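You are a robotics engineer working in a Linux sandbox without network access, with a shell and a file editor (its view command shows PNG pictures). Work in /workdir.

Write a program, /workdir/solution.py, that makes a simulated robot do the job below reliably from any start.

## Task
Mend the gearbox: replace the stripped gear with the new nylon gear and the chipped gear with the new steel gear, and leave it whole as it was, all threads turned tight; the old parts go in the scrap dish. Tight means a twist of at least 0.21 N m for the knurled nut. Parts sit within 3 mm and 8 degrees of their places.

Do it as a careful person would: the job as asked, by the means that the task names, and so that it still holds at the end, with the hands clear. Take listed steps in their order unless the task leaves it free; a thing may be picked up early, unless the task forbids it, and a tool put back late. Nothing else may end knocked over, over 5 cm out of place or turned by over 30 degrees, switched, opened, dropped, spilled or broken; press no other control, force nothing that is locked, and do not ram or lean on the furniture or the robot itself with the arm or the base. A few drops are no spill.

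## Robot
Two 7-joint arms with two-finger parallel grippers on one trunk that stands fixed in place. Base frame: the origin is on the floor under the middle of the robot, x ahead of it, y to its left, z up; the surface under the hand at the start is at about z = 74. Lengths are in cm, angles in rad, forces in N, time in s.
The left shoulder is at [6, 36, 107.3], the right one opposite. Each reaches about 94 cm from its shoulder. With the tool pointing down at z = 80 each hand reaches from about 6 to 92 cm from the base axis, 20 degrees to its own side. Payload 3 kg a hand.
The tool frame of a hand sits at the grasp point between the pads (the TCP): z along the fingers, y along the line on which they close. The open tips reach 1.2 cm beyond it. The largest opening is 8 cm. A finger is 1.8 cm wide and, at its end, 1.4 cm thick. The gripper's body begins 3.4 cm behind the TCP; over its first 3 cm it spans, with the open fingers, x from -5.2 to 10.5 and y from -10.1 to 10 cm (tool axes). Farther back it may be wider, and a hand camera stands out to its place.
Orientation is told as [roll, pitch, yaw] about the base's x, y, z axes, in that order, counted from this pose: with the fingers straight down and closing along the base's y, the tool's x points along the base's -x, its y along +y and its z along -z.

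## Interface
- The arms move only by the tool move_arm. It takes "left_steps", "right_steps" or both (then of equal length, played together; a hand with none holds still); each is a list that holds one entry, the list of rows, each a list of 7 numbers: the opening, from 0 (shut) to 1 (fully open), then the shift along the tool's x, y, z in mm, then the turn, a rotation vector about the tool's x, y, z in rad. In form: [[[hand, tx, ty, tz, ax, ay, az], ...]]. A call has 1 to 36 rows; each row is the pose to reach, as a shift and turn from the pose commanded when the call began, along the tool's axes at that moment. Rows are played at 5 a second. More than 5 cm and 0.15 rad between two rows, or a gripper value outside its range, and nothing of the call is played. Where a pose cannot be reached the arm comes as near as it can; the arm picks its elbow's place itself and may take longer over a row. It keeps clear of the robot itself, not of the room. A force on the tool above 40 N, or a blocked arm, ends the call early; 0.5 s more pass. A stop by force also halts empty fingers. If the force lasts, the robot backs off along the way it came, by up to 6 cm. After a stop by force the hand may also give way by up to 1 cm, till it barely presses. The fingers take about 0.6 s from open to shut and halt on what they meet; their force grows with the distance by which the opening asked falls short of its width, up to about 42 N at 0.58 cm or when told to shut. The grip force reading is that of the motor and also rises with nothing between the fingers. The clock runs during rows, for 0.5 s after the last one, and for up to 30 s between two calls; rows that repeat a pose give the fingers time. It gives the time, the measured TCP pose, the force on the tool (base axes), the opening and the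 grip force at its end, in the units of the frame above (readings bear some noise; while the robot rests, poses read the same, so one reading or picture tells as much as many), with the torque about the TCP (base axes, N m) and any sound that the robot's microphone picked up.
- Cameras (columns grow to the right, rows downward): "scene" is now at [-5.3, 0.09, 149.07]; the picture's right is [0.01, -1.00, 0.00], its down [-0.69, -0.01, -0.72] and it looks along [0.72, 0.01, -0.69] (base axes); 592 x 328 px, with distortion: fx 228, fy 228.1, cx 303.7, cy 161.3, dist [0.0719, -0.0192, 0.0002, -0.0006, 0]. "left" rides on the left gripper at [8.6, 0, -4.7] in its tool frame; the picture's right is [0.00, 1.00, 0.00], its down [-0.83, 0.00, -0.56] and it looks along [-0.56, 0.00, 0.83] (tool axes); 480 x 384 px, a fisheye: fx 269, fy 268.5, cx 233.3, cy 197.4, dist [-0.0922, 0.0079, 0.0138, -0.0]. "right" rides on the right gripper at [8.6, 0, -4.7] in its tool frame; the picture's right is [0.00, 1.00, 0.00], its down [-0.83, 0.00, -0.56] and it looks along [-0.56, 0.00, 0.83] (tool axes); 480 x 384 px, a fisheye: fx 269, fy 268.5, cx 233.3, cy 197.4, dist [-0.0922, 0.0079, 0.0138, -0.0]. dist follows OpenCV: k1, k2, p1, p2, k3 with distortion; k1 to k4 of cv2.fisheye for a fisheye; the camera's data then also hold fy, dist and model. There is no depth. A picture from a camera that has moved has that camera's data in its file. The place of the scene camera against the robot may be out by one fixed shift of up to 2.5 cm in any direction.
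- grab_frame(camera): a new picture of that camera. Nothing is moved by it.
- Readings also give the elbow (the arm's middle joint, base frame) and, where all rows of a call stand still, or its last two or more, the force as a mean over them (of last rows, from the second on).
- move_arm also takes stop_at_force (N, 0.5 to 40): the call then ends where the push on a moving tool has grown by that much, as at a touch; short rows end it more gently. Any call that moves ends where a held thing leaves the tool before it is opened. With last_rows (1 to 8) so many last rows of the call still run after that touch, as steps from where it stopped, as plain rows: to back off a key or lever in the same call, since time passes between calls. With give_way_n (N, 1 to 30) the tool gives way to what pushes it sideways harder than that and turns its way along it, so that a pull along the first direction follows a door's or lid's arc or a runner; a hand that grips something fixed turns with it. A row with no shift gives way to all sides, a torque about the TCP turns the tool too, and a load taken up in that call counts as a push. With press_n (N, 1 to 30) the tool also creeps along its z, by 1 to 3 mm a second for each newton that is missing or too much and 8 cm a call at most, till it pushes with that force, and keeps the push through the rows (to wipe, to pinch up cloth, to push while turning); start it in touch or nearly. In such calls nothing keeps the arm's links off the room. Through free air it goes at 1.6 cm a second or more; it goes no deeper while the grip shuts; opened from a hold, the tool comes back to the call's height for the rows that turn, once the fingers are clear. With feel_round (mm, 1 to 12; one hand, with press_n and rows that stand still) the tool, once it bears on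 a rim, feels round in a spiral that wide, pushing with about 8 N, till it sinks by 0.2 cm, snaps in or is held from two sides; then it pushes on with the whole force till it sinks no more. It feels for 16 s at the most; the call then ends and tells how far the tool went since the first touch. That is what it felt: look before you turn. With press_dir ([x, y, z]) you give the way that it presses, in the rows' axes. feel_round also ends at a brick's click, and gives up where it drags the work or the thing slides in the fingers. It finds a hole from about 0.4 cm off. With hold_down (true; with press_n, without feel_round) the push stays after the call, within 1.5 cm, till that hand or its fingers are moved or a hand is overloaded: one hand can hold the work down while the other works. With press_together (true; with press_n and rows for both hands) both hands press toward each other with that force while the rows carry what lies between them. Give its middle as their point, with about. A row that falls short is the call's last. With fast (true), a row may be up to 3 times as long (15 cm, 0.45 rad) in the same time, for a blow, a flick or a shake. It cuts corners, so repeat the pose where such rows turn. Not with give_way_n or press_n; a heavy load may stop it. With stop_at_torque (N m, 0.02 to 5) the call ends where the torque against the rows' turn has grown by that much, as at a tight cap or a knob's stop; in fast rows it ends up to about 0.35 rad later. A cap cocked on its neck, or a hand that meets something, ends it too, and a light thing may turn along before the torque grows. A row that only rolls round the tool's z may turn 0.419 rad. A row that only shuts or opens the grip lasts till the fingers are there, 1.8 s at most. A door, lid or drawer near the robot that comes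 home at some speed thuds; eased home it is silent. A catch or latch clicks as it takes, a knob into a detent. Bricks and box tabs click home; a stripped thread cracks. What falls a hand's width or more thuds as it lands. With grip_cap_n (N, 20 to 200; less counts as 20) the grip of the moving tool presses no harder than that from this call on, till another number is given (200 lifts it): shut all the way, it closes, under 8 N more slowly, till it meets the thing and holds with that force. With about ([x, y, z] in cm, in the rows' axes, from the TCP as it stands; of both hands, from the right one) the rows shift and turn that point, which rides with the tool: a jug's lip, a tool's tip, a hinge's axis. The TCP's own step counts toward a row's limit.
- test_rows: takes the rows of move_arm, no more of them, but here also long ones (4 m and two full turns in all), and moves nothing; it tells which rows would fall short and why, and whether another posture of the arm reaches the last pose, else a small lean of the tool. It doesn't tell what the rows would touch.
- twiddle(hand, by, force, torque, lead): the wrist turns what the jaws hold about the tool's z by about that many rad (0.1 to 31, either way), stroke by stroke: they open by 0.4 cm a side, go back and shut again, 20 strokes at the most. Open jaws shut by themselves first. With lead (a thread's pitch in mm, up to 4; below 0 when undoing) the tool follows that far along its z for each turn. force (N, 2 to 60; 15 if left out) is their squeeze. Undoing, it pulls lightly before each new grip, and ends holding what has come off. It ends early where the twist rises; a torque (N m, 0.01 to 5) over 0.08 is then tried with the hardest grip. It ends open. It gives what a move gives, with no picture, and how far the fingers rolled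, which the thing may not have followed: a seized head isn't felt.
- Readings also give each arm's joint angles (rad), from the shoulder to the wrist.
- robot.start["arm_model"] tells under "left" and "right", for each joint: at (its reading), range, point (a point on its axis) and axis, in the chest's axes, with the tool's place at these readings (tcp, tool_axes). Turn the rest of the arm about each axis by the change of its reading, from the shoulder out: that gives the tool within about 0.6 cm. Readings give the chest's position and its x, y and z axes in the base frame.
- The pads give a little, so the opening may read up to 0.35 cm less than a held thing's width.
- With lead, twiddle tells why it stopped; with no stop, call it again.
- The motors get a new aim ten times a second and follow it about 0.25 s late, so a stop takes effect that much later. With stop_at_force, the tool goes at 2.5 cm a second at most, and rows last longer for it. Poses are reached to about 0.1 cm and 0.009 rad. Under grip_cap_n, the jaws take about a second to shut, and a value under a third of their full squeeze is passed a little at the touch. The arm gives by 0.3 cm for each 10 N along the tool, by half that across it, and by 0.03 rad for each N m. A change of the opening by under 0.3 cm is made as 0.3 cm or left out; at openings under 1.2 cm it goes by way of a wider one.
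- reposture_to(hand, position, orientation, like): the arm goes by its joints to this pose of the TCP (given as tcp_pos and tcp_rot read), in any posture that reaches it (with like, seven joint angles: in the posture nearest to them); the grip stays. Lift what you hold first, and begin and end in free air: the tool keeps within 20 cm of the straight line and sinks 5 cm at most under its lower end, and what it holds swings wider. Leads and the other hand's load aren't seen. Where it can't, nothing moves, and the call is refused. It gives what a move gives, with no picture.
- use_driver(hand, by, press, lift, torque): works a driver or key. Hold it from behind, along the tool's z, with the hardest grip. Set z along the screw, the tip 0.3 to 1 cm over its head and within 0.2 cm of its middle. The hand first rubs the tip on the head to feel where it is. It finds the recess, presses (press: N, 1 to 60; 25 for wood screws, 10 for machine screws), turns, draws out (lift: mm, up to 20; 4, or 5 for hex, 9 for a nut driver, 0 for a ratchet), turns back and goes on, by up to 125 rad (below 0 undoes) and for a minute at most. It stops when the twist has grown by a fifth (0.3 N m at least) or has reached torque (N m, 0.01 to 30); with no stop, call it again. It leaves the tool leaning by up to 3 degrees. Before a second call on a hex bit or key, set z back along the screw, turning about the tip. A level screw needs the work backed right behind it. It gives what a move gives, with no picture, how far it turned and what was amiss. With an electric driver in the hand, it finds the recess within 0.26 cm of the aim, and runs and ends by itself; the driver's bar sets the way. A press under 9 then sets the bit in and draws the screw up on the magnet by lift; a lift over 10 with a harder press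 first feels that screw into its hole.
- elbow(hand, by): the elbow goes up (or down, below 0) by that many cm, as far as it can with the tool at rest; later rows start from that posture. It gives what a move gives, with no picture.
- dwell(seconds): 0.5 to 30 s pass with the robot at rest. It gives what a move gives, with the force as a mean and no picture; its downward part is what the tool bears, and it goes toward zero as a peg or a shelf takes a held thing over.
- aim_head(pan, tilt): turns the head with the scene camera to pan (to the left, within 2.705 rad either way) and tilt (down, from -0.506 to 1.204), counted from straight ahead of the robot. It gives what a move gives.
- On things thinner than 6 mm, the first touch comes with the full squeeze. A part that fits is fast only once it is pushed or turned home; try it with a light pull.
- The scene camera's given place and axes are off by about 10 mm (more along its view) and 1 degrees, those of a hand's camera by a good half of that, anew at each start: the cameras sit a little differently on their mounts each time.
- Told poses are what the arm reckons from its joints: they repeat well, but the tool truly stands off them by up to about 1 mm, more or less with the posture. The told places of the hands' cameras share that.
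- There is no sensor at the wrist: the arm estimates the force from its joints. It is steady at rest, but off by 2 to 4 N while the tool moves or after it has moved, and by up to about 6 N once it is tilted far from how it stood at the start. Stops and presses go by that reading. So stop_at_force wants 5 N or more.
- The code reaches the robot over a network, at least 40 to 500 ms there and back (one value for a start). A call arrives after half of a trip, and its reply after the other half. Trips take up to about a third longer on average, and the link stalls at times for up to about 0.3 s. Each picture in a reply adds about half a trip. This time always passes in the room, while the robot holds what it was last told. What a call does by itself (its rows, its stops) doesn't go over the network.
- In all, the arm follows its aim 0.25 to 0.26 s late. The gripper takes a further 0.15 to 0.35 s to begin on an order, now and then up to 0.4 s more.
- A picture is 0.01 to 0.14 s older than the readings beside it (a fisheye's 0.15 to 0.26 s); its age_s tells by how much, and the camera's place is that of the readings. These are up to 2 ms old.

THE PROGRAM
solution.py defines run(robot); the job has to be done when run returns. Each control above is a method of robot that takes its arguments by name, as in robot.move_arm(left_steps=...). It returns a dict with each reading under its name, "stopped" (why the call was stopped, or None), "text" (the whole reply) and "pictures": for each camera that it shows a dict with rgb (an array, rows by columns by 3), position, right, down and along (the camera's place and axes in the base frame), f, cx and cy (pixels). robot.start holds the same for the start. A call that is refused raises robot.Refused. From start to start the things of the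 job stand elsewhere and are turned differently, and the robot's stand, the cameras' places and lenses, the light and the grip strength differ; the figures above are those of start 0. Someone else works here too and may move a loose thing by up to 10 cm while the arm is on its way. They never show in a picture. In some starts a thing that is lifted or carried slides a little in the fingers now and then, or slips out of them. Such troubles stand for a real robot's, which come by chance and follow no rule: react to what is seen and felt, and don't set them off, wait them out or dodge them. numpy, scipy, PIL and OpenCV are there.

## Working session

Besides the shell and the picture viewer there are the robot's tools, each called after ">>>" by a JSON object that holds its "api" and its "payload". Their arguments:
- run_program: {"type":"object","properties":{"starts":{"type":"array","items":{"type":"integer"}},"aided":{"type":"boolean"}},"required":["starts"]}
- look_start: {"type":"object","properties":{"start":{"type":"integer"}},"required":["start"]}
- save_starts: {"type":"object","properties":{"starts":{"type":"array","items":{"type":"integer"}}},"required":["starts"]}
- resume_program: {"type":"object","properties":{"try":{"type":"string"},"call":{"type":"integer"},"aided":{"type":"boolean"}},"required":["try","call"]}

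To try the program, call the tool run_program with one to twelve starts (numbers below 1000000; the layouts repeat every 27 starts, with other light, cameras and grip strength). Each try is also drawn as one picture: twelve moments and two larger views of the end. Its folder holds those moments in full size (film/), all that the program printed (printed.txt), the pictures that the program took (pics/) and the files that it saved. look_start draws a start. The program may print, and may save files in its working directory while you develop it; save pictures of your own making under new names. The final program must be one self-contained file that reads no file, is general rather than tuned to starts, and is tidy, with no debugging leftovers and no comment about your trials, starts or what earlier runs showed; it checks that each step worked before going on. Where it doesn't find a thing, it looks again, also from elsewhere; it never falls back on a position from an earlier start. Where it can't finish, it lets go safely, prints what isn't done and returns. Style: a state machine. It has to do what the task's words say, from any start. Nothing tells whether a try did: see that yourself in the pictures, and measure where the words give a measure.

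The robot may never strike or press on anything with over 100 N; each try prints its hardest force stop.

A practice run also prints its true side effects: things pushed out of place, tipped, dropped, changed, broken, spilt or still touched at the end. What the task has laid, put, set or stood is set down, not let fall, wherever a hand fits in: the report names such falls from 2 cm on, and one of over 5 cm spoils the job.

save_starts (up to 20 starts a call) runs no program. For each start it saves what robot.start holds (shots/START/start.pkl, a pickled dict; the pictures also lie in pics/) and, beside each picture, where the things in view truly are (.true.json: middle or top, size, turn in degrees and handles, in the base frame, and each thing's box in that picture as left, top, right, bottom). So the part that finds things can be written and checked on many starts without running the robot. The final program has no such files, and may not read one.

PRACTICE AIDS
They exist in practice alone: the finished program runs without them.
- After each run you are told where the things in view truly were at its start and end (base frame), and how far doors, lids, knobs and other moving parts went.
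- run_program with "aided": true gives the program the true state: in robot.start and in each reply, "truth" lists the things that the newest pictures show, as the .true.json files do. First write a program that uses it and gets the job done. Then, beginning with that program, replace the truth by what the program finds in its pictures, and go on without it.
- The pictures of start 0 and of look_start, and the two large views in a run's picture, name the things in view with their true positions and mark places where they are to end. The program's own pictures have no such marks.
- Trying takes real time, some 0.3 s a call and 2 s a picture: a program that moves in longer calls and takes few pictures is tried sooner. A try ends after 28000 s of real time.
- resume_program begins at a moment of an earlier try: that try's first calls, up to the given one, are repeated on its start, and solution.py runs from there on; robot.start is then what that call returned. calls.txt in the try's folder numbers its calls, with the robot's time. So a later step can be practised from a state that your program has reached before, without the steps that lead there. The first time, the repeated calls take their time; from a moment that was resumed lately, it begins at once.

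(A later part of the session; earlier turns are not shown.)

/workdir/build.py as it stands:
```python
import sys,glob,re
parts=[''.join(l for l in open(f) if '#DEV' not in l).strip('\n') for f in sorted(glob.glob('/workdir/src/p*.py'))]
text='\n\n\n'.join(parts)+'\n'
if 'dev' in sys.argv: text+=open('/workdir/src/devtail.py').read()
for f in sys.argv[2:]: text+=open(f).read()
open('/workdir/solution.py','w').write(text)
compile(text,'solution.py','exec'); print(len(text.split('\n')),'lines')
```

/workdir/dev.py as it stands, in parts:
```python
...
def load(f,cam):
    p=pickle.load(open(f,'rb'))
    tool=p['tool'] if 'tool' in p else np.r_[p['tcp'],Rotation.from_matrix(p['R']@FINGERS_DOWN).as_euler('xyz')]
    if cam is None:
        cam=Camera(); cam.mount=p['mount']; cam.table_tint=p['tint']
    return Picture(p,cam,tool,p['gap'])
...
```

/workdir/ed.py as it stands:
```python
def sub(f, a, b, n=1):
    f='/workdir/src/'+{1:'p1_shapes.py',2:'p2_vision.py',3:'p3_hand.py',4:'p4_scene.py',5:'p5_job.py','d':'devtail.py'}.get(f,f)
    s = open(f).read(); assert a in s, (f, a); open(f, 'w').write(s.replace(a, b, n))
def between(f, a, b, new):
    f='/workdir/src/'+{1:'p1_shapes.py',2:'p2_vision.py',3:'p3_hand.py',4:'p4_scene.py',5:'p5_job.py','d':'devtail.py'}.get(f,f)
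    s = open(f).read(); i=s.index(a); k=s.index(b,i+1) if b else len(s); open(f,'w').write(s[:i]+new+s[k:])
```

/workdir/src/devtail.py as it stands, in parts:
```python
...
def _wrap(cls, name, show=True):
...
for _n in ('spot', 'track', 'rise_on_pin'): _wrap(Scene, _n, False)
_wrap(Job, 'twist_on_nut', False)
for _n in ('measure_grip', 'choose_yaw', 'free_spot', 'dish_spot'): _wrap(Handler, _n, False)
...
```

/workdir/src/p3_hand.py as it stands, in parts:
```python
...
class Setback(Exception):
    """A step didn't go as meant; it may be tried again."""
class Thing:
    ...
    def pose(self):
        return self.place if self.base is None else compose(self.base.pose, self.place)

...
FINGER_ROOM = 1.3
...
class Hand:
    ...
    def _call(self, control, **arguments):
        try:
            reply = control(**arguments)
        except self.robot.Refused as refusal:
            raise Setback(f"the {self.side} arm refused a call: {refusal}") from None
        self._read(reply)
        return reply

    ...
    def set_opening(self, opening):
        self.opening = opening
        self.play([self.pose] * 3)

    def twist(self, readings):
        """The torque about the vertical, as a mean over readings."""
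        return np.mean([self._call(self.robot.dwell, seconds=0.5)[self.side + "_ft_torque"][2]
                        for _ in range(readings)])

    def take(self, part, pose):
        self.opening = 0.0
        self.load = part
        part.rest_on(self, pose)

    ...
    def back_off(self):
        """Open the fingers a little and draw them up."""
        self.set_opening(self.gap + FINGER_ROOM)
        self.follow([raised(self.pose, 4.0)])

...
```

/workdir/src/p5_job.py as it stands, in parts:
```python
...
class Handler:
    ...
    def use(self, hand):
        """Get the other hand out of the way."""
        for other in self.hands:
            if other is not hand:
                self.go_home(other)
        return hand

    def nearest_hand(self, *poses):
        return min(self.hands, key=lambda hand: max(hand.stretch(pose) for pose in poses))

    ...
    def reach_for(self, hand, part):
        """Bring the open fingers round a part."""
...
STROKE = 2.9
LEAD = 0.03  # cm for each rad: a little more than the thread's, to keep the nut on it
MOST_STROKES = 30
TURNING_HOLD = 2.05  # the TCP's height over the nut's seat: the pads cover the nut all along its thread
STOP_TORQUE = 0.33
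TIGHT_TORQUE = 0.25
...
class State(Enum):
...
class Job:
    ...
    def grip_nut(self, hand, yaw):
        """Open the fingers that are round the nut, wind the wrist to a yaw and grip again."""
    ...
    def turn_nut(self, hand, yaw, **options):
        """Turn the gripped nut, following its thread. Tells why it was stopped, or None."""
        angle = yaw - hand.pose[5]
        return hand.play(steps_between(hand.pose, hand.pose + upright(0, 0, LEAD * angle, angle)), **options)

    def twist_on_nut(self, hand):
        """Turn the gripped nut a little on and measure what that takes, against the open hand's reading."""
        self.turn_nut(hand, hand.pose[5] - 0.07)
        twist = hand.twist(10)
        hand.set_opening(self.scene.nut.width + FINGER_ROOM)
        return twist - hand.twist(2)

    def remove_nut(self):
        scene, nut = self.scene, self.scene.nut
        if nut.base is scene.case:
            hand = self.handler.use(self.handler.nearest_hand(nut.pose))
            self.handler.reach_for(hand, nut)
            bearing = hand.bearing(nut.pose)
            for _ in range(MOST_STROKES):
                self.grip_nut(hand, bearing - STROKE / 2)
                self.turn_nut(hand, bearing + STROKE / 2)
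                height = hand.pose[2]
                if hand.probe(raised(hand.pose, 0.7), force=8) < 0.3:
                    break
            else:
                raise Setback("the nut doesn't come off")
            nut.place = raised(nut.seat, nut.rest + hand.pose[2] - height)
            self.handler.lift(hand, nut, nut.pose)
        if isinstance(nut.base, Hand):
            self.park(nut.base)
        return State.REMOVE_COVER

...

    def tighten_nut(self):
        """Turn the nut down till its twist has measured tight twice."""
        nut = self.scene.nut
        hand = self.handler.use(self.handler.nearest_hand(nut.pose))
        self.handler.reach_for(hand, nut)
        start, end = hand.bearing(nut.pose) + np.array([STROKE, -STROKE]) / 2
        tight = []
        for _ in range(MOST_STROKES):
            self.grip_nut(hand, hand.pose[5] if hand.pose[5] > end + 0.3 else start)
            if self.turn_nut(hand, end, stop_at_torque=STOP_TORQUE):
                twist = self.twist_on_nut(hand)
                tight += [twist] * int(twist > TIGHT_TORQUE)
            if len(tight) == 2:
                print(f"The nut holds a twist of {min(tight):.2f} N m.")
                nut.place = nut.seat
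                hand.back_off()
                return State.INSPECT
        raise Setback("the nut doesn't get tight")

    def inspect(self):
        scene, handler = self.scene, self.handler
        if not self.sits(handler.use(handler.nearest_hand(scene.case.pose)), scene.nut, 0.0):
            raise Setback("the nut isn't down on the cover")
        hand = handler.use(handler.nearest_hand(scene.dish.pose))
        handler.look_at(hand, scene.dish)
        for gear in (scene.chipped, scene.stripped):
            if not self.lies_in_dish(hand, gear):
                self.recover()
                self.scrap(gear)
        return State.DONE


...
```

```bash
cd /workdir && for r in 020_start5 021_start5 022_start5; do echo == $r; cut -c1-230 runs/$r/printed.txt | head -70; done; cat e1.py e2.py e3.py
```

```text
== 020_start5
open pos [79.73, -13.36, 85.25] rot [-0.005, 0.0, 0.299] F [2.0, -2.3, -0.2] T [0.29, 0.14, -0.03] g 4.2 0.1 j7 0.052 
shut pos [79.73, -13.4, 85.28] rot [-0.009, 0.0, 0.299] F [3.1, -2.1, -1.7] T [0.02, -0.15, -0.03] g 2.94 37.2 j7 0.052 
    truth [('gear', [75.1, -7.3, 79.6], -48.0, 0), ('knur', [79.7, -13.5, 84.7], -48.0, 0)]
up0 pos [79.73, -13.4, 85.28] rot [-0.01, 0.0, 0.3] F [3.7, -2.1, -4.4] T [0.17, -0.15, -0.06] g 2.94 36.7 j7 0.052 
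up1 pos [79.73, -13.4, 85.29] rot [-0.01, 0.002, 0.299] F [3.1, -1.9, -7.1] T [0.33, -0.12, -0.03] g 2.94 37.4 j7 0.054 
up2 pos [79.73, -13.4, 85.29] rot [-0.01, 0.002, 0.3] F [0.9, -2.6, -8.3] T [0.14, -0.19, 0.02] g 2.94 36.1 j7 0.052 
up3 pos [79.73, -13.4, 85.29] rot [-0.01, 0.002, 0.3] F [0.2, -3.3, -9.8] T [0.23, 0.19, -0.02] g 2.94 37.2 j7 0.054 
up4 pos [79.73, -13.4, 85.29] rot [-0.01, 0.002, 0.299] F [2.7, -1.7, -15.7] T [0.27, -0.01, 0.02] g 2.94 37.2 j7 0.054 
up5 pos [79.72, -13.41, 85.3] rot [-0.012, 0.002, 0.299] F [0.4, -2.1, -17.4] T [0.18, -0.17, 0.04] g 2.94 36.8 j7 0.054 
    truth [('gear', [75.1, -7.3, 79.6], -48.0, 0), ('knur', [79.7, -13.5, 84.7], -48.0, 0)]
down pos [79.72, -13.41, 85.3] rot [-0.012, 0.0, 0.299] F [-5.8, -6.1, -2.5] T [0.33, 0.17, 0.05] g 2.94 36.4 j7 0.056 
open pos [79.73, -13.41, 85.32] rot [-0.014, -0.002, 0.298] F [-1.7, -2.7, -2.0] T [0.15, -0.23, 0.0] g 4.23 0.1 j7 0.056 
shut pos [79.72, -13.42, 85.3] rot [-0.014, -0.002, 0.298] F [-1.6, -2.8, -1.5] T [0.01, -0.11, -0.08] g 2.94 36.3 j7 0.056 
    truth [('gear', [75.1, -7.3, 79.6], -48.0, 0), ('knur', [79.7, -13.5, 84.7], -48.0, 0)]
cw0 pos [79.72, -13.41, 85.3] rot [-0.011, 0.003, 0.283] F [-5.4, -5.5, -0.6] T [0.01, -0.33, 0.13] g 2.94 36.7 j7 0.07 
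cw1 pos [79.72, -13.41, 85.29] rot [-0.009, 0.002, 0.262] F [-2.4, -5.1, -1.6] T [0.12, -0.46, 0.18] g 2.94 37.5 j7 0.087 
    truth [('gear', [75.1, -7.3, 79.6], -48.0, 0), ('knur', [79.7, -13.5, 84.7], -51.0, 0)]
cw2 pos [79.72, -13.41, 85.29] rot [-0.009, 0.002, 0.239] F [-1.0, -3.7, -2.0] T [0.25, 0.07, -0.01] g 2.94 36.5 j7 0.108 
cw3 pos [79.72, -13.41, 85.29] rot [-0.009, 0.0, 0.223] F [-0.6, -5.5, -1.5] T [-0.09, -0.13, 0.16] g 2.94 36.8 j7 0.122 
    truth [('gear', [75.1, -7.3, 79.6], -48.0, 0), ('knur', [79.7, -13.5, 84.7], -53.0, 0)]
cw4 pos [79.72, -13.41, 85.29] rot [-0.009, 0.0, 0.197] F [1.8, -2.1, -0.9] T [0.12, 0.12, 0.28] g 2.94 36.5 j7 0.147 
cw5 pos [79.72, -13.41, 85.29] rot [-0.009, -0.002, 0.183] F [-1.3, -5.8, 0.4] T [0.28, 0.18, 0.06] g 2.94 37.1 j7 0.161 
    truth [('gear', [75.1, -7.3, 79.6], -48.0, 0), ('knur', [79.7, -13.5, 84.7], -55.0, 0)]
cw6 pos [79.72, -13.41, 85.29] rot [-0.009, 0.0, 0.16] F [0.7, -3.5, -0.3] T [0.39, -0.12, 0.31] g 2.94 37.1 j7 0.182 
cw7 pos [79.72, -13.41, 85.29] rot [-0.007, 0.0, 0.146] F [-0.7, -6.0, 1.3] T [-0.08, 0.18, 0.13] g 2.94 37.6 j7 0.194 
    truth [('gear', [75.1, -7.3, 79.6], -48.0, 0), ('knur', [79.7, -13.5, 84.7], -57.0, 0)]
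open pos [79.73, -13.37, 85.3] rot [-0.007, 0.0, 0.136] F [0.4, -3.1, -0.3] T [0.33, -0.13, -0.1] g 4.23 0.1 j7 0.204 
shut pos [79.74, -13.42, 85.3] rot [-0.005, 0.0, 0.136] F [-2.0, -6.6, -0.3] T [0.43, -0.18, 0.16] g 2.94 36.9 j7 0.202 
    truth [('gear', [75.1, -7.3, 79.6], -48.0, 0), ('knur', [79.7, -13.5, 84.7], -57.0, 0)]
ccw0 pos [79.75, -13.42, 85.3] rot [-0.005, -0.001, 0.154] F [2.7, -3.9, 0.1] T [0.39, -0.11, -0.17] g 2.94 36.8 j7 0.185 
ccw1 pos [79.74, -13.42, 85.3] rot [-0.003, -0.002, 0.172] F [-1.1, -3.9, -0.4] T [0.2, -0.1, -0.04] g 2.9 36.8 j7 0.168 
ccw2 pos [79.75, -13.42, 85.3] rot [-0.002, -0.002, 0.201] F [-1.0, -2.9, -0.2] T [0.29, -0.17, -0.06] g 2.9 36.2 j7 0.14 
    truth [('gear', [75.1, -7.3, 79.6], -48.0, 0), ('knur', [79.7, -13.5, 84.7], -57.0, 0)]
ccw3 pos [79.75, -13.42, 85.3] rot [-0.002, 0.0, 0.22] F [-1.4, -2.5, -0.9] T [0.07, -0.21, 0.23] g 2.9 36.0 j7 0.12 
ccw4 pos [79.75, -13.42, 85.3] rot [-0.002, 0.0, 0.237] F [-0.3, -3.3, -1.3] T [0.46, -0.04, 0.13] g 2.9 35.9 j7 0.106 
ccw5 pos [79.73, -13.42, 85.3] rot [-0.002, -0.002, 0.258] F [2.4, -2.4, -1.3] T [0.39, -0.13, 0.09] g 2.87 35.5 j7 0.086 
    truth [('gear', [75.1, -7.3, 79.6], -48.0, 0), ('knur', [79.7, -13.5, 84.7], -57.0, 0)]
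ccw6 pos [79.74, -13.42, 85.3] rot [-0.002, 0.0, 0.277] F [-2.6, -5.2, 0.0] T [0.09, -0.11, 0.06] g 2.87 35.3 j7 0.068 
ccw7 pos [79.74, -13.42, 85.3] rot [0.0, 0.0, 0.293] F [-1.7, -3.2, 0.3] T [0.24, -0.02, 0.03] g 2.87 34.7 j7 0.052 
ccw8 pos [79.74, -13.42, 85.3] rot [0.0, 0.0, 0.316] F [-0.5, -2.1, -0.5] T [0.28, -0.01, -0.04] g 2.87 34.7 j7 0.031 
    truth [('gear', [75.1, -7.3, 79.6], -48.0, 0), ('knur', [79.7, -13.5, 84.7], -56.0, 0)]
ccw9 pos [79.74, -13.42, 85.3] rot [0.0, 0.0, 0.333] F [0.7, -1.5, -0.7] T [0.34, -0.06, 0.02] g 2.87 35.1 j7 0.014 
ccw10 pos [79.74, -13.42, 85.3] rot [0.0, 0.0, 0.358] F [-1.0, -2.2, -0.5] T [0.47, -0.14, 0.12] g 2.87 35.1 j7 -0.009 
ccw11 pos [79.74, -13.42, 85.3] rot [-0.002, 0.003, 0.375] F [-1.8, -3.1, -1.1] T [0.64, -0.06, -0.04] g 2.87 34.3 j7 -0.023 
    truth [('gear', [75.1, -7.3, 79.6], -48.0, 0), ('knur', [79.7, -13.5, 84.7], -53.0, 0)]
== 021_start5
open [-0.03, -0.03, -0.03, -0.03, -0.03]
clock: 59.9
left_tcp_pos: [35.02, 31.02, 104.02]
left_tcp_rot: [-0.002, -0.002, 0.0]
left_ft_force: [1.1, -1.3, -0.8]
left_mean force: [1.0, -1.4, -0.83]
left_ft_torque: [0.08, 0.03, -0.16]
left_finger_gap: 8.01
left_finger_force: 0.1
left_joint angles: [0.15, -0.813, 0.021, 2.861, 0.017, 1.093, 0.155]
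left_elbow: [-11.1, 38.4, 135.0]
right_tcp_pos: [79.74, -13.43, 85.27]
right_tcp_rot: [-0.009, 0.0, 0.298]
right_ft_force: [-0.1, -2.2, -0.5]
right_mean force: [1.52, -2.23, -0.77]
right_ft_torque: [0.18, 0.3, 0.13]
right_finger_gap: 2.94
right_finger_force: 36.7
right_joint angles: [0.225, 0.99, 0.117, 1.103, -0.122, 1.056, 0.052]
right_elbow: [35.91, -28.09, 117.78]
right joints allow a turn about the tool's z of: [2.269, -3.84]
chest position: [-0.0, 0.03, 107.3]
chest axes: [[1.0, 0.0, 0.0], [0.0, 1.0, 0.0], [0.0, 0.0, 1.0]]
head pan, tilt: [-0.138, 0.761]
shut [0.02, 0.1, 0.12, -0.02, 0.0]
clock: 70.0
left_tcp_pos: [35.02, 31.02, 104.02]
left_tcp_rot: [-0.002, -0.002, 0.0]
left_ft_force: [1.0, -1.3, -0.8]
left_mean force: [1.03, -1.35, -0.76]
left_ft_torque: [0.08, 0.02, -0.15]
left_finger_gap: 8.01
left_finger_force: 0.0
left_joint angles: [0.15, -0.813, 0.021, 2.861, 0.017, 1.093, 0.155]
left_elbow: [-11.1, 38.4, 135.0]
right_tcp_pos: [79.75, -13.43, 85.27]
right_tcp_rot: [-0.011, 0.0, 0.298]
right_ft_force: [0.9, -1.3, -1.5]
right_mean force: [1.6, -1.64, -0.91]
right_ft_torque: [0.09, -0.1, 0.15]
right_finger_gap: 2.94
right_finger_force: 37.4
right_joint angles: [0.227, 0.99, 0.117, 1.101, -0.124, 1.056, 0.054]
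right_elbow: [35.91, -28.09, 117.78]
chest position: [-0.0, 0.03, 107.3]
chest axes: [[1.0, 0.0, 0.0], [0.0, 1.0, 0.0], [0.0, 0.0, 1.0]]
head pan, tilt: [-0.138, 0.761]
cw 0.244 2.94 0.25 [0.21, 0.21, 0.25] []    truth [('gear', [75.1, -7.3, 79.6], -48.0, 0), ('knur', [79.7, -13.5, 84.7], -52.0, 0)]
cw 0.183 2.94 0.09 [0.25, 0.18, 0.16] []    truth [('gear', [75.1, -7.3, 79.6], -48.0, 0), ('knur', [79.7, -13.5, 84.7], -56.0, 0)]
cw 0.122 2.94 0.3 [0.11, -0.09, 0.23] []    truth [('gear', [75.1, -7.3, 79.6], -48.0, 0), ('knur', [79.7, -13.5, 84.7], -59.0, 0)]
cw 0.071 2.94 0.17 [-0.16, 0.28, 0.26] []    truth [('gear', [75.1, -7.3, 79.6], -48.0, 0), ('knur', [79.7, -13.5, 84.7], -62.0, 0)]
cw 0.009 2.97 0.26 [0.28, 0.24, 0.26] []    truth [('gear', [75.1, -7.3, 79.6], -48.0, 0), ('knur', [79.7, -13.5, 84.7], -62.0, 0)]
cw -0.05 2.97 0.47 [0.28, 0.3, 0.29] []    truth [('gear', [75.2, -7.3, 79.6], -48.0, 0), ('knur', [79.7, -13.5, 84.7], -63.0, 0)]
cw -0.115 2.94 0.17 [0.19, 0.06, 0.25] []    truth [('gear', [75.2, -7.3, 79.6], -48.0, 0), ('knur', [79.7, -13.4, 84.7], -63.0, 0)]
cw -0.171 2.94 0.32 [-0.03, 0.24, 0.16] []    truth [('gear', [75.2, -7.3, 79.6], -48.0, 0), ('knur', [79.7, -13.4, 84.7], -64.0, 0)]
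cw -0.232 2.9 0.0 [-0.15, -0.19, -0.18] []    truth [('gear', [75.2, -7.3, 79.6], -48.0, 0), ('knur', [79.7, -13.4, 84.7], -64.0, 0)]
cw -0.299 2.9 -0.12 [-0.21, -0.21, -0.1] []    truth [('gear', [75.2, -7.3, 79.6], -48.0, 0), ('knur', [79.7, -13.4, 84.7], -64.0, 0)]
cw -0.351 2.87 0.18 [0.16, 0.22, -0.03] []    truth [('gear', [75.2, -7.3, 79.6], -48.0, 0), ('knur', [79.7, -13.4, 84.7], -65.0, 0)]
cw -0.407 2.87 0.34 [0.16, 0.12, 0.39] []    truth [('gear', [75.2, -7.3, 79.6], -48.0, 0), ('knur', [79.7, -13.5, 84.7], -68.0, 0)]
cw -0.47 2.87 0.52 [0.22, 0.3, 0.36] []    truth [('gear', [75.2, -7.3, 79.6], -48.0, 0), ('knur', [79.7, -13.5, 84.7], -70.0, 0)]
cw -0.524 2.9 0.4 [0.27, 0.39, 0.1] []    truth [('gear', [75.2, -7.3, 79.6], -48.0, 0), ('knur', [79.7, -13.5, 84.7], -72.0, 0)]
open pos [79.75, -13.35, 85.28] rot [-0.005, 0.0, -0.543] F [-0.4, -1.3, -2.3] T [0.07, -0.13, -0.1] g 4.2 0.1 j7 0.836 
[-0.11, -0.11, -0.11, -0.11, -0.1]
    truth [('gear', [75.2, -7.3, 79.6], -48.0, 0), ('knur', [79.7, -13.5, 84.7], -72.0, 0)]
== 022_start5
stroke 58.8 [79.73, -13.43, 85.39] [-0.002, 0.004, 1.875] F [-3.2, -4.3, -1.8] T -0.03 g 2.94  [37, -31, 117]
    truth [('gear', [75.1, -7.2, 79.6], -48.0, 0), ('knur', [79.7, -13.4, 84.8], 132.0, 0)]
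stroke 69.2 [79.76, -13.48, 85.4] [0.0, 0.003, 1.873] F [1.8, -6.4, -2.0] T 0.03 g 2.94  [37, -31, 117]
    truth [('gear', [75.1, -7.2, 79.6], -48.0, 0), ('knur', [79.7, -13.4, 84.9], -48.0, 0)]
stroke 79.7 [79.74, -13.43, 85.5] [-0.002, 0.003, 1.876] F [-1.6, -4.8, 0.2] T -0.04 g 2.94  [37, -31, 117]
    truth [('gear', [75.1, -7.2, 79.6], -48.0, 0), ('knur', [79.7, -13.4, 84.9], 133.0, 0)]
stroke 88.8 [79.73, -13.45, 85.57] [0.0, 0.007, 1.873] F [-0.4, -5.9, -3.1] T -0.08 g 2.94  [36, -31, 118]
    truth [('gear', [75.1, -7.3, 79.6], -48.0, 0), ('knur', [79.7, -13.5, 85.0], -47.0, 0)]
stroke 97.5 [79.73, -13.48, 85.64] [-0.003, 0.004, 1.869] F [-0.6, -3.9, -1.1] T -0.02 g 2.94  [36, -30, 118]
    truth [('gear', [75.1, -7.3, 79.6], -48.0, 0), ('knur', [79.7, -13.5, 85.1], 132.0, 0)]
stroke 105.9 [79.73, -13.43, 85.71] [-0.002, 0.0, 1.873] F [-0.4, -3.3, 0.5] T 0.01 g 2.94  [37, -30, 118]
    truth [('gear', [75.1, -7.3, 79.6], -48.0, 0), ('knur', [79.7, -13.5, 85.1], -47.0, 0)]
stroke 114.7 [79.76, -13.54, 85.75] [0.0, 0.005, 1.873] F [1.2, -6.5, -2.3] T 0.01 g 2.94  [37, -30, 118]
    truth [('gear', [75.1, -7.3, 79.6], -48.0, 0), ('knur', [79.7, -13.5, 85.2], 133.0, 0)]
stroke 123.1 [79.74, -13.45, 85.8] [0.0, 0.005, 1.873] F [-2.6, -4.9, -0.3] T -0.04 g 2.94  [36, -30, 118]
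    truth [('gear', [75.1, -7.3, 79.6], -48.0, 0), ('knur', [79.7, -13.5, 85.2], -47.0, 0)]
stroke 132.4 [79.73, -13.47, 85.85] [-0.002, 0.0, 1.874] F [-1.7, -5.4, -2.1] T 0.01 g 2.94  [36, -30, 118]
    truth [('gear', [75.1, -7.3, 79.6], -48.0, 0), ('knur', [79.7, -13.5, 85.3], 133.0, 0)]
  pull 0.0
stroke 145.8 [79.72, -13.5, 85.94] [-0.002, 0.003, 1.876] F [-2.9, -4.9, -0.2] T 0.05 g 2.94  [36, -30, 118]
    truth [('gear', [75.1, -7.3, 79.6], -48.0, 0), ('knur', [79.7, -13.5, 85.4], -47.0, 0)]
  pull 0.01
stroke 156.4 [79.75, -13.49, 85.95] [-0.003, 0.004, 1.88] F [-3.4, -5.7, -0.1] T -0.01 g 2.97  [36, -30, 118]
    truth [('gear', [75.1, -7.3, 79.6], -48.0, 0), ('knur', [79.7, -13.5, 85.4], 133.0, 0)]
  pull 0.0
stroke 169.6 [79.7, -13.52, 86.02] [0.002, 0.005, 1.878] F [-1.9, -6.0, -1.1] T 0.12 g 2.94  [36, -30, 118]
    truth [('gear', [75.1, -7.3, 79.6], -48.0, 0), ('knur', [79.7, -13.4, 85.5], -47.0, 0)]
  pull 0.83
    truth [('gear', [75.1, -7.3, 79.6], -48.0, 0), ('knur', [79.6, -13.3, 87.3], -48.0, 0)]
felt [ 7.970e+01 -1.354e+01  8.603e+01  1.000e-03  0.000e+00  1.874e+00]
    truth [('gear', [75.1, -7.3, 79.6], -48.0, 0), ('knur', [79.6, -13.5, 85.5], -49.0, 0)]
stroke 188.6 [79.68, -13.57, 85.95] [0.004, 0.0, -1.284] F [-2.9, -8.7, -1.9] T 0.02 g 2.94  [35, -25, 118]
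    truth [('gear', [75.1, -7.3, 79.6], -48.0, 0), ('knur', [79.6, -13.5, 85.4], 130.0, 0)]
stroke 197.7 [79.76, -13.53, 85.88] [0.007, 0.002, -1.285] F [-5.2, -9.9, -2.8] T 0.0 g 2.97  [35, -25, 118]
    truth [('gear', [75.1, -7.3, 79.6], -48.0, 0), ('knur', [79.7, -13.5, 85.4], -50.0, 0)]
stroke 206.8 [79.73, -13.49, 85.84] [0.002, 0.0, -1.283] F [2.3, -4.3, -1.8] T 0.11 g 2.97  [35, -25, 118]
    truth [('gear', [75.1, -7.3, 79.6], -48.0, 0), ('knur', [79.7, -13.5, 85.3], 129.0, 0)]
stroke 215.5 [79.74, -13.48, 85.81] [0.0, 0.0, -1.283] F [-2.5, -8.7, -2.5] T 0.01 g 2.9  [35, -25, 118]
    truth [('gear', [75.1, -7.3, 79.6], -48.0, 0), ('knur', [79.7, -13.5, 85.2], -52.0, 0)]
stroke 225.0 [79.73, -13.49, 85.7] [0.004, 0.0, -1.279] F [-2.6, -6.3, -3.3] T -0.06 g 2.94  [35, -25, 118]
    truth [('gear', [75.1, -7.2, 79.6], -48.0, 0), ('knur', [79.7, -13.5, 85.2], 128.0, 0)]
stroke 235.7 [79.75, -13.51, 85.7] [-0.002, -0.002, -1.276] F [2.1, -4.8, -2.9] T 0.01 g 2.87  [35, -25, 118]
    truth [('gear', [75.1, -7.2, 79.6], -48.0, 0), ('knur', [79.7, -13.5, 85.1], -55.0, 0)]
stroke 245.7 [79.75, -13.47, 85.58] [-0.003, -0.004, -1.272] F [-1.4, -3.4, -0.6] T -0.07 g 2.87  [35, -25, 118]
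    truth [('gear', [75.1, -7.2, 79.6], -48.0, 0), ('knur', [79.7, -13.5, 85.0], 124.0, 0)]
stroke 255.8 [79.76, -13.53, 85.51] [0.0, 0.0, -1.281] F [0.9, -4.9, -2.2] T -0.06 g 2.9  [35, -25, 118]
    truth [('gear', [75.1, -7.2, 79.6], -48.0, 0), ('knur', [79.7, -13.5, 85.0], -57.0, 0)]
stroke 264.6 [79.74, -13.48, 85.43] [0.009, 0.0, -1.281] F [-6.4, -5.2, -1.7] T 0.03 g 2.9  [35, -25, 118]
    truth [('gear', [75.2, -7.2, 79.6], -48.0, 0), ('knur', [79.7, -13.5, 84.9], 123.0, 0)]
stroke 275.1 [79.76, -13.54, 85.45] [0.002, -0.003, -1.274] F [-3.1, -6.1, -1.1] T -0.09 g 2.87  [35, -25, 118]
    truth [('gear', [75.1, -7.2, 79.6], -48.0, 0), ('knur', [79.7, -13.5, 84.9], -58.0, 0)]
stroke 284.7 [79.73, -13.51, 85.34] [0.001, 0.0, -1.277] F [0.0, -8.4, -0.7] T -0.09 g 2.87  [35, -25, 118]
    truth [('gear', [75.1, -7.2, 79.6], -48.0, 0), ('knur', [79.7, -13.5, 84.8], 122.0, 0)]
stroke 295.1 [79.75, -13.55, 85.26] [0.0, 0.003, -1.273] F [3.0, -4.6, -0.8] T 0.08 g 2.9  [35, -25, 118]
    truth [('gear', [75.1, -7.3, 79.6], -48.0, 0), ('knur', [79.7, -13.5, 84.7], -58.0, 0)]
stroke 304.6 [79.65, -13.45, 85.3] [0.0, -0.002, -1.271] F [-5.7, -6.9, -2.7] T 0.2 g 2.94  [35, -25, 118]
    truth [('gear', [75.1, -7.3, 79.6], -48.0, 0), ('knur', [79.6, -13.5, 84.7], -71.0, 0)]
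stroke 314.1 [79.63, -13.43, 85.34] [0.0, -0.002, -1.272] F [-8.5, -8.5, 0.2] T 0.22 g 2.94  [35, -25, 118]
    truth [('gear', [75.1, -7.3, 79.6], -48.0, 0), ('knur', [79.6, -13.5, 84.7], -73.0, 0)]
stroke 326.3 [79.59, -13.47, 85.33] [0.0, 0.0, -1.267] F [-7.7, -6.2, 0.6] T 0.21 g 2.94  [35, -25, 118]
    truth [('gear', [75.1, -7.3, 79.6], -49.0, 0), ('knur', [79.6, -13.6, 84.7], -74.0, 0)]

def run(robot):
    h = Hand(robot, 'right')
    Z = lambda dz=0, a=0, o=0: [o, 0, 0, -10*dz, 0, 0, -a]
    rep('open', mv(h, [Z(o=4.2/8)]*3), h)
    rep('shut', mv(h, [Z()]*4), h); tru(robot, h)
    for k in range(6):
        rep(f'up{k}', mv(h, [Z(0.1)]*4), h)
    tru(robot, h)
    rep('down', mv(h, [Z(-0.3)]+[Z(-0.6)]*4), h)
    rep('open', mv(h, [Z(o=4.2/8)]*3), h)
    rep('shut', mv(h, [Z()]*4), h); tru(robot, h)
    for k in range(8):
        rep(f'cw{k}', mv(h, [Z(0, -0.02)]*4), h)
        if k % 2: tru(robot, h)
    rep('open', mv(h, [Z(o=4.2/8)]*3), h)
    rep('shut', mv(h, [Z()]*4), h); tru(robot, h)
    for k in range(12):
        rep(f'ccw{k}', mv(h, [Z(0, 0.02)]*4), h)
        if k % 3 == 2: tru(robot, h)

def run(robot):
    h = Hand(robot, 'right')
    Z = lambda dz=0, a=0, o=0: [o, 0, 0, -10*dz, 0, 0, -a]
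    def tz(n=5):
        v = [robot.dwell(seconds=0.5)['right_ft_torque'][2] for _ in range(n)]
        return v
    print('open', tz())
    r = mv(h, [Z()]*4); print(r['text']); print('shut', tz())
    print(robot.dwell(seconds=2)['text'])
    for k in range(14):
        r = mv(h, [Z(0, -0.06)]*3); print('cw', r['right_tcp_rot'][2], r['right_finger_gap'], r['right_ft_torque'][2], tz(3), [l for l in r['text'].split('\n') if not l.startswith(('left', 'right', 'chest', 'head', 'clock'))], end=''); tru(robot, h)
    rep('open', mv(h, [Z(o=4.2/8)]*3), h); print(tz()); tru(robot, h)

def run(robot):
    side = 'right' if robot.start['right_tcp_pos'][0] > 50 else 'left'
    h = Hand(robot, side); h.opening = 4.2
    c = h.pose.copy(); b = h.bearing(c); c[3:5] = 0
    def roll(a, o):
        n = math.ceil(abs(a) / 0.4)
        return [[o / 8, 0, 0, 0, 0, 0, -a * (k + 1) / n] for k in range(n)] + [[o / 8, 0, 0, 0, 0, 0, -a]]
    def short(tag, r):
        print(tag, r['clock'], r[side+'_tcp_pos'], r[side+'_tcp_rot'], 'F', r[side+'_ft_force'], 'T', r[side+'_ft_torque'][2], 'g', r[side+'_finger_gap'], (r.get('stopped') or '')[:50], [round(x) for x in r[side+'_elbow']])
    def stroke(sign, z, **k):
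        h.opening = 4.2
        mv(h, [[4.2/8, 0, 0, 0, 0, 0, 0]] + roll(b - sign * math.pi / 2 - h.pose[5], 4.2))
        h.settle(upright(*c[:2], z, b - sign * math.pi / 2))
        h.opening = 0
        r = mv(h, [[0] * 7] + roll(sign * math.pi, 0), **k); short('stroke', r)
    for k in range(16):
        stroke(1, 85.3 + min(0.7, k * 0.0625)); tru(robot, h)
        if k >= 8:
            z = h.pose[2]
            s = h.probe(raised(h.pose, 0.9), force=10); print('  pull', round(h.pose[2] - z, 2))
            if s < 0.3: break
    h.probe(raised(h.pose, 1.0), force=10); tru(robot, h)
    h.feel_down(); print('felt', h.pose); tru(robot, h)
    z = h.pose[2]
    for k in range(15):
        stroke(-1, z - min(0.7, k * 0.0625)); tru(robot, h)
```

```bash
cd /workdir && for r in 025_start9 025_start10 025_start11 025_start12; do echo == $r; grep "twist_on_nut" runs/$r/log.txt | awk '{printf "%.2f ", $3}'; echo; grep "rise_on_pin" runs/$r/log.txt | awk '{printf "%.2f ", $3}'; echo; done
```

```text
== 025_start9
0.09 0.19 0.19 0.23 0.18 0.07 0.29 0.24 0.15 0.06 0.26 
0.05 0.00 0.05 0.65 -0.10 
== 025_start10
0.13 0.19 0.08 0.26 0.23 0.19 0.14 0.03 0.26 
0.00 -0.05 -0.10 0.70 -0.05 
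== 025_start11
0.02 0.03 0.29 0.10 0.23 0.11 0.08 0.17 0.18 0.09 0.12 0.18 0.23 0.12 0.08 0.29 0.28 
0.05 -0.15 -0.15 0.70 0.00 
== 025_start12
0.05 -0.03 0.18 0.03 0.22 0.22 0.21 0.11 0.26 0.21 0.07 0.14 0.26 
0.10 -0.05 -0.15 0.75 0.00 
```

```bash
cd /workdir && cat > t14.py <<'EOF'
import pickle,glob,sys
for run in sys.argv[1:]:
    out=[]; last=None
    for f in sorted(glob.glob(f'runs/{run}/v*.pkl')):
        T={t['name']:t for t in pickle.load(open(f,'rb'))['truth'] or []}
        if 'gear case' in T: cy=T['gear case']['yaw']
        if 'knurled nut' in T:
            n=T['knurled nut']; s=(n['foot_top_z'][0], round((n['yaw']-cy+180)%360-180), T.get('gearbox cover',{}).get('foot_top_z'))
            if s[:2]!=last and s[0]>83: out.append(f"{f[-7:-4]}:{s}")
            last=s[:2]
    print(run,*out)
EOF
python3 t14.py 019_start0 019_start5 019_start7 023_start1 023_start13 023_start3 025_start9 025_start10 025_start11 025_start12; python3 - <<'EOF'
import pickle
print(pickle.load(open('/workdir/runs/025_start9/v010.pkl','rb'))['truth'])
EOF
```

```text
019_start0 001:(83.8, 0, [78.6, 83.8]) 009:(84.5, 116, [78.6, 83.8]) 010:(84.5, 67, [78.6, 83.8]) 012:(85.0, -15, [78.6, 83.8]) 054:(87.5, -131, [78.6, 83.8])
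019_start5 001:(83.8, 0, [78.6, 83.8]) 009:(84.5, -161, [78.6, 83.8]) 010:(85.0, 37, [78.6, 83.8]) 052:(87.6, -159, [78.6, 83.8])
019_start7 001:(83.8, 0, [78.6, 83.8]) 009:(85.0, -137, [78.6, 83.8]) 042:(87.6, -9, [78.6, 83.8])
023_start1 001:(83.8, 0, [78.6, 83.8]) 011:(85.3, 162, [78.6, 83.8]) 047:(87.6, 78, [78.6, 83.8]) 048:(84.5, 78, [78.6, 83.8]) 050:(83.8, 60, [78.6, 83.8]) 051:(83.8, 55, [78.6, 83.8])
023_start13 001:(83.8, 0, [78.6, 83.8]) 011:(85.3, 159, [78.6, 83.8]) 057:(87.7, 75, [78.6, 83.8]) 058:(84.5, 74, [78.6, 83.8]) 060:(83.8, 56, [78.6, 83.8]) 061:(83.8, 55, [78.6, 83.8]) 062:(83.8, 54, [78.6, 83.8]) 063:(83.8, 56, [78.6, 83.8]) 064:(83.8, 55, [78.6, 83.8])
023_start3 001:(83.8, 0, [78.6, 83.8]) 011:(85.2, 161, [78.6, 83.8]) 056:(87.6, 79, [78.6, 83.8]) 057:(84.5, 79, [78.6, 83.8]) 059:(83.8, 70, [78.6, 83.8]) 060:(83.8, 55, [78.6, 83.8]) 061:(83.8, 56, [78.6, 83.8])
025_start9 001:(83.8, 0, [78.6, 83.8]) 011:(85.3, 151, [78.6, 83.8]) 057:(87.5, 68, [78.6, 83.8]) 058:(84.5, 68, [78.6, 83.8]) 060:(83.8, 44, [78.6, 83.8])
025_start10 001:(83.8, 0, [78.6, 83.8]) 011:(85.3, 153, [78.6, 83.8]) 051:(87.5, 70, [78.6, 83.8]) 052:(84.5, 76, [78.6, 83.8]) 054:(83.8, 52, [78.6, 83.8])
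025_start11 001:(83.8, 0, [78.6, 83.8]) 011:(85.3, 160, [78.6, 83.8]) 054:(87.6, 77, [78.6, 83.8]) 055:(84.5, 77, [78.6, 83.8]) 057:(83.8, 53, [78.6, 83.8]) 058:(83.8, 52, [78.6, 83.8])
025_start12 001:(83.8, 0, [78.6, 83.8]) 011:(85.3, 157, [78.6, 83.8]) 058:(87.5, 79, [78.6, 83.8]) 059:(84.5, 78, [78.6, 83.8]) 061:(83.8, 54, [78.6, 83.8])
[{'name': 'gear case', 'centre': [69.3, 28.0, 79.6], 'size': [26.7, 10.6, 11.1], 'yaw': -80.0, 'tilt': 0, 'foot_top_z': [74.0, 85.1]}, {'name': 'nylon gear', 'centre': [54.8, 22.9, 75.9], 'size': [4.8, 4.8, 3.8], 'yaw': -68.0, 'tilt': 0, 'foot_top_z': [74.0, 77.8]}, {'name': 'steel gear', 'centre': [61.4, 33.4, 75.4], 'size': [6.7, 6.7, 2.8], 'yaw': -101.0, 'tilt': 0, 'foot_top_z': [74.0, 76.8]}, {'name': 'gearbox cover', 'centre': [69.8, 22.2, 81.2], 'size': [15.2, 9.6, 5.2], 'yaw': -80.0, 'tilt': 0, 'foot_top_z': [78.6, 83.8]}, {'name': 'knurled nut', 'centre': [69.9, 20.3, 84.7], 'size': [3.0, 3.0, 1.9], 'yaw': -80.0, 'tilt': 0, 'foot_top_z': [83.8, 85.7]}, {'name': 'scrap', 'top': [63.0, -28.0, 74.4], 'size': [11.4, 15.4], 'yaw': -90.0}, {'name': 'leaflet', 'centre': [91.7, -1.4, 87.3], 'size': [42.0, 19.3, 26.5], 'yaw': -96.0, 'tilt': 0, 'foot_top_z': [74.0, 100.5]}, {'name': 'scrap dish', 'centre': [63.0, -28.0, 75.1], 'size': [12.0, 16.0, 2.2], 'yaw': -90.0, 'tilt': 0, 'foot_top_z': [74.0, 76.2]}]
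```

```bash
cd /workdir && cat > /tmp/ed2.py <<'EOF'
from ed import *
between(3, "    def twist(self", "    def take(self", '''    def twist(self, readings):
        """The torque about the vertical, as the median of some readings."""
        return np.median([self._call(self.robot.dwell, seconds=0.5)[self.side + "_ft_torque"][2]
                          for _ in range(readings)])

''')
between(5, "    def twist_on_nut", "    def remove_nut", '''    def twist_on_nut(self, hand):
        """Turn the nut on in small steps and give the highest twist it takes, against the open hand's reading.

        On a tight nut the pads slip from one knurl to the next, so the steps span more than a knurl.
        """
        nut = self.scene.nut
        self.grip_nut(hand, hand.bearing(nut.pose))
        twists = []
        for _ in range(12):
            self.turn_nut(hand, hand.pose[5] - 0.06)
            twists.append(hand.twist(5))
        hand.set_opening(nut.width + FINGER_ROOM)
        return max(twists) - hand.twist(3)

''')
between(5, "    def tighten_nut(self)", "    def inspect", '''    def tighten_nut(self):
        nut = self.scene.nut
        hand = self.handler.use(self.handler.nearest_hand(nut.pose))
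        self.handler.reach_for(hand, nut)
        bearing = hand.bearing(nut.pose)
        for stroke in range(MOST_STROKES):
            self.grip_nut(hand, bearing + STROKE / 2)
            stopped = self.turn_nut(hand, bearing - STROKE / 2, stop_at_torque=STOP_TORQUE)
            if stopped or stroke >= THREAD_STROKES:
                twist = self.twist_on_nut(hand)
                if twist > TIGHT_TORQUE:
                    print(f"The nut has taken a twist of {twist:.2f} N m.")
                    nut.place = nut.seat
                    hand.back_off()
                    return State.INSPECT
        raise Setback("the nut doesn't get tight")

''')
sub(5, "MOST_STROKES = 30\n", "THREAD_STROKES = 13\nMOST_STROKES = 20\n")
sub('d', "_wrap(Job, 'twist_on_nut', False)", "_wrap(Job, 'twist_on_nut', False); _wrap(Hand, 'twist', False)")
EOF
python3 /tmp/ed2.py && python3 build.py dev; for r in runs/02[35]_*; do echo -n "$r "; grep -o "g 2\.[89][0-9]* [0-9.]*" $r/log.txt | awk '{s+=$3;n++} END{print s/n}'; done
cat > sm.sh <<'EOF'
#!/bin/bash
# summary of runs
for r in "$@"; do r=${r#runs/}; echo "== $r"; grep "SETBACK\|Traceback\|REFUSED" runs/$r/log.txt | cut -c1-200; 
echo -n " twists: "; grep "= twist" runs/$r/log.txt | awk '{printf ($2=="twist"?"%.2f ":"=> %.2f | "), $3}' | cut -c1-400; echo; echo -n " rise: "; grep "rise_on_pin" runs/$r/log.txt | awk '{printf "%.2f ", $3}'; echo -n " grip "; grep -o "g 2\.[89][0-9]* [0-9.]*" runs/$r/log.txt | awk '{s+=$3;n++} END{print s/n}'; python3 t14.py $r | sed 's/, \[78.6, 83.8\]//g'; done
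EOF
chmod +x sm.sh
```

```text
1463 lines
runs/023_start1 41.9353
runs/023_start13 34.8191
runs/023_start2 43.9521
runs/023_start3 42.9354
runs/025_start10 35.0224
runs/025_start11 34.9226
runs/025_start12 36.9474
runs/025_start9 37.8676
```

>>> {"api": "run_program", "payload": {"starts": [14,16,17,18,19,21,22,23], "aided": true}}

```text
start 14: the program ran to its end; ended at 1056 s after 590 calls; force stops 0; side effects: none; picture: runs/026_start14/film.png
truly, at the start (base frame, cm): gear case middle [73.8, -0.3, 79.6], turned -123.0 degrees; nylon gear middle [57.4, 19.2, 75.9], turned -105.0 degrees; steel gear middle [76.6, 32.7, 75.4], turned -105.0 degrees; gearbox cover middle [70.3, -4.9, 81.2], turned -123.0 degrees; knurled nut middle [69.0, -6.3, 84.7], turned -123.0 degrees; scrap top [68.0, -23.0, 74.4], turned -90.0 degrees; scrap dish middle [68.0, -23.0, 75.1], turned -90.0 degrees
truly, at the end (base frame, cm): gear case middle [73.8, -0.5, 79.6], turned -123.0 degrees; nylon gear middle [71.4, -2.7, 78.9], turned -125.0 degrees; steel gear middle [69.0, -6.5, 80.1], turned -178.0 degrees; gearbox cover middle [70.3, -5.1, 81.2], turned -123.0 degrees; knurled nut middle [69.0, -6.5, 84.7], turned -69.0 degrees; stripped gear middle [71.3, -25.4, 76.3], turned -141.0 degrees; chipped gear middle [64.8, -23.0, 75.8], turned -136.0 degrees; scrap top [68.0, -23.0, 74.4], turned -90.0 degrees
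The nut has taken a twist of 0.50 N m.
The gearbox is mended.

start 16: the program ran to its end; ended at 834 s after 464 calls; force stops 0; side effects: none; picture: runs/026_start16/film.png
truly, at the start (base frame, cm): gear case middle [73.5, 11.8, 79.6], turned -85.0 degrees; nylon gear middle [58.8, 15.3, 75.9], turned -98.0 degrees; steel gear middle [60.3, 25.7, 75.4], turned -80.0 degrees; gearbox cover middle [73.5, 6.1, 81.2], turned -85.0 degrees; knurled nut middle [73.4, 4.1, 84.7], turned -85.0 degrees; scrap top [68.0, -33.0, 74.4], turned -90.0 degrees; scrap dish middle [68.0, -33.0, 75.1], turned -90.0 degrees
truly, at the end (base frame, cm): gear case middle [73.4, 11.8, 79.6], turned -86.0 degrees; gearbox cover middle [73.4, 6.1, 81.2], turned -85.0 degrees; knurled nut middle [73.2, 4.1, 84.7], turned -32.0 degrees; stripped gear middle [71.1, -35.2, 76.3], turned -122.0 degrees; chipped gear middle [64.8, -33.0, 75.8], turned -114.0 degrees; scrap top [68.0, -33.0, 74.4], turned -90.0 degrees; scrap dish middle [68.0, -33.0, 75.1], turned -90.0 degrees
The nut has taken a twist of 0.28 N m.
The gearbox is mended.

start 17: the program ran to its end; ended at 1006 s after 521 calls; force stops 0; side effects: none; picture: runs/026_start17/film.png
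truly, at the start (base frame, cm): gear case middle [65.2, -4.5, 79.6], turned -126.0 degrees; nylon gear middle [75.9, 16.4, 75.9], turned -80.0 degrees; steel gear middle [71.2, 30.1, 75.4], turned -77.0 degrees; gearbox cover middle [61.4, -8.8, 81.2], turned -126.0 degrees; knurled nut middle [60.1, -10.2, 84.7], turned -126.0 degrees; scrap top [78.0, -33.0, 74.4], turned -90.0 degrees; scrap dish middle [78.0, -33.0, 75.1], turned -90.0 degrees
truly, at the end (base frame, cm): gear case middle [65.2, -4.5, 79.6], turned -126.0 degrees; nylon gear middle [62.7, -6.6, 78.9], turned -96.0 degrees; steel gear middle [60.1, -10.2, 80.1], turned -151.0 degrees; gearbox cover middle [61.4, -8.8, 81.2], turned -126.0 degrees; knurled nut middle [60.0, -10.2, 84.7], turned -69.0 degrees; stripped gear middle [81.4, -35.3, 76.3], turned -152.0 degrees; chipped gear middle [74.8, -33.0, 75.8], turned -149.0 degrees; scrap top [78.0, -33.0, 74.4], turned -90.0 degrees
FIT_STEEL_GEAR: the fingers missed the steel gear
The nut has taken a twist of 0.33 N m.
The gearbox is mended.

start 18: the program ran to its end; ended at 792 s after 443 calls; force stops 0; side effects: none; picture: runs/026_start18/film.png
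truly, at the start (base frame, cm): gear case middle [70.7, -5.0, 79.6], turned -104.0 degrees; nylon gear middle [58.8, 14.6, 75.9], turned -56.0 degrees; steel gear middle [62.8, 25.2, 75.4], turned -96.0 degrees; gearbox cover middle [68.8, -10.5, 81.2], turned -104.0 degrees; knurled nut middle [68.1, -12.3, 84.7], turned -104.0 degrees; scrap top [68.0, -33.0, 74.4], turned -90.0 degrees; scrap dish middle [68.0, -33.0, 75.1], turned -90.0 degrees
truly, at the end (base frame, cm): gear case middle [70.6, -5.1, 79.6], turned -104.0 degrees; nylon gear middle [69.0, -7.9, 78.9], turned -70.0 degrees; steel gear middle [68.0, -12.3, 80.1], turned -138.0 degrees; gearbox cover middle [68.8, -10.5, 81.2], turned -104.0 degrees; knurled nut middle [68.0, -12.3, 84.7], turned -57.0 degrees; stripped gear middle [71.2, -35.2, 76.3], turned -136.0 degrees; chipped gear middle [64.7, -33.0, 75.8], turned -136.0 degrees; scrap top [68.0, -33.0, 74.4], turned -90.0 degrees; scrap dish middle [68.0, -33.0, 75.1], turned -90.0 degrees
The nut has taken a twist of 0.32 N m.
The gearbox is mended.

start 19: the program ran to its end; ended at 802 s after 396 calls; force stops 0; side effects: none; picture: runs/026_start19/film.png
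truly, at the start (base frame, cm): gear case middle [75.4, -3.4, 79.6], turned -75.0 degrees; nylon gear middle [57.8, 12.5, 75.9], turned -54.0 degrees; steel gear middle [62.0, 24.0, 75.4], turned -90.0 degrees; gearbox cover middle [76.4, -9.0, 81.2], turned -75.0 degrees; knurled nut middle [76.6, -11.0, 84.7], turned -75.0 degrees; scrap top [55.9, -1.0, 74.4], turned 104.0 degrees; scrap dish middle [55.9, -1.0, 75.1], turned 104.0 degrees
truly, at the end (base frame, cm): gear case middle [75.4, -3.4, 79.6], turned -75.0 degrees; nylon gear middle [75.4, -6.6, 78.9], turned -35.0 degrees; steel gear middle [76.6, -11.0, 80.1], turned -110.0 degrees; gearbox cover middle [76.4, -9.1, 81.2], turned -75.0 degrees; knurled nut middle [63.1, -16.9, 74.9], turned 3.0 degrees; stripped gear middle [59.7, -2.4, 76.3], turned -105.0 degrees; chipped gear middle [52.8, -1.8, 75.8], turned -103.0 degrees; scrap top [55.9, -1.0, 74.4], turned 104.0 degrees
START_NUT: the knurled nut slipped out of the fingers
START_NUT: the knurled nut stopped -0.5 cm off its seat
START_NUT: the knurled nut stopped -0.7 cm off its seat
START_NUT: the knurled nut stopped -0.7 cm off its seat
START_NUT: the knurled nut stopped -0.7 cm off its seat
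START_NUT: the knurled nut stopped -0.7 cm off its seat
Not done: START_NUT, TIGHTEN_NUT, INSPECT

start 21: the program ran to its end; ended at 826 s after 443 calls; force stops 0; side effects: none; picture: runs/026_start21/film.png
truly, at the start (base frame, cm): gear case middle [69.8, -11.0, 79.6], turned -130.0 degrees; nylon gear middle [55.8, 12.3, 75.9], turned -121.0 degrees; steel gear middle [71.2, 23.5, 75.4], turned -93.0 degrees; gearbox cover middle [65.7, -15.1, 81.2], turned -130.0 degrees; knurled nut middle [64.3, -16.3, 84.7], turned -130.0 degrees; scrap top [63.0, -33.0, 74.4], turned -90.0 degrees; scrap dish middle [63.0, -33.0, 75.1], turned -90.0 degrees
truly, at the end (base frame, cm): gear case middle [69.7, -11.0, 79.6], turned -131.0 degrees; nylon gear middle [67.0, -12.9, 78.9], turned -145.0 degrees; steel gear middle [64.1, -16.3, 80.1], turned -160.0 degrees; gearbox cover middle [65.6, -15.1, 81.2], turned -131.0 degrees; knurled nut middle [64.1, -16.3, 84.7], turned -81.0 degrees; stripped gear middle [66.1, -30.7, 76.3], turned -146.0 degrees; chipped gear middle [59.8, -33.0, 75.8], turned -146.0 degrees; scrap top [63.0, -33.0, 74.4], turned -90.0 degrees; scrap dish middle [63.0, -33.0, 75.1], turned -90.0 degrees
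The nut has taken a twist of 0.35 N m.
The gearbox is mended.

start 22: the program ran to its end; ended at 845 s after 442 calls; force stops 0; side effects: none; picture: runs/026_start22/film.png
truly, at the start (base frame, cm): gear case middle [72.9, 4.9, 79.6], turned -88.0 degrees; nylon gear middle [44.7, 4.4, 75.9], turned -125.0 degrees; steel gear middle [68.4, 13.7, 75.4], turned -86.0 degrees; gearbox cover middle [72.6, -0.9, 81.2], turned -88.0 degrees; knurled nut middle [72.3, -2.8, 84.7], turned -88.0 degrees; scrap top [64.3, -22.9, 74.4], turned 110.0 degrees; scrap dish middle [64.3, -22.9, 75.1], turned 110.0 degrees
truly, at the end (base frame, cm): gear case middle [72.9, 4.8, 79.6], turned -88.0 degrees; nylon gear middle [72.2, 1.6, 78.9], turned -121.0 degrees; steel gear middle [72.4, -2.8, 80.1], turned -102.0 degrees; gearbox cover middle [72.6, -0.9, 81.2], turned -88.0 degrees; knurled nut middle [72.3, -2.8, 84.7], turned -34.0 degrees; stripped gear middle [66.6, -19.6, 76.3], turned -120.0 degrees; chipped gear middle [61.2, -24.0, 75.8], turned -128.0 degrees; scrap top [64.3, -22.9, 74.4], turned 110.0 degrees; scrap dish middle [64.3, -22.9, 75.1], turned 110.0 degrees
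The nut has taken a twist of 0.28 N m.
The gearbox is mended.

start 23: the program ran to its end; ended at 1102 s after 674 calls; force stops 0; side effects: none; picture: runs/026_start23/film.png
truly, at the start (base frame, cm): gear case middle [64.0, -5.8, 79.6], turned -136.0 degrees; nylon gear middle [51.6, 15.3, 75.9], turned -97.0 degrees; steel gear middle [68.6, 28.5, 75.4], turned -93.0 degrees; gearbox cover middle [59.5, -9.4, 81.2], turned -136.0 degrees; knurled nut middle [57.9, -10.5, 84.7], turned -136.0 degrees; scrap top [68.0, -28.0, 74.4], turned -90.0 degrees; scrap dish middle [68.0, -28.0, 75.1], turned -90.0 degrees
truly, at the end (base frame, cm): gear case middle [64.0, -5.9, 79.6], turned -137.0 degrees; nylon gear middle [61.1, -7.4, 78.9], turned -118.0 degrees; steel gear middle [57.9, -10.6, 80.1], turned -83.0 degrees; gearbox cover middle [59.4, -9.5, 81.2], turned -137.0 degrees; knurled nut middle [57.9, -10.5, 84.7], turned -80.0 degrees; stripped gear middle [71.2, -30.3, 76.3], turned -160.0 degrees; chipped gear middle [64.7, -28.0, 75.8], turned -156.0 degrees; scrap top [68.0, -28.0, 74.4], turned -90.0 degrees; scrap dish middle [68.0, -28.0, 75.1], turned -90.0 degrees
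The nut has taken a twist of 0.39 N m.
The gearbox is mended.
```

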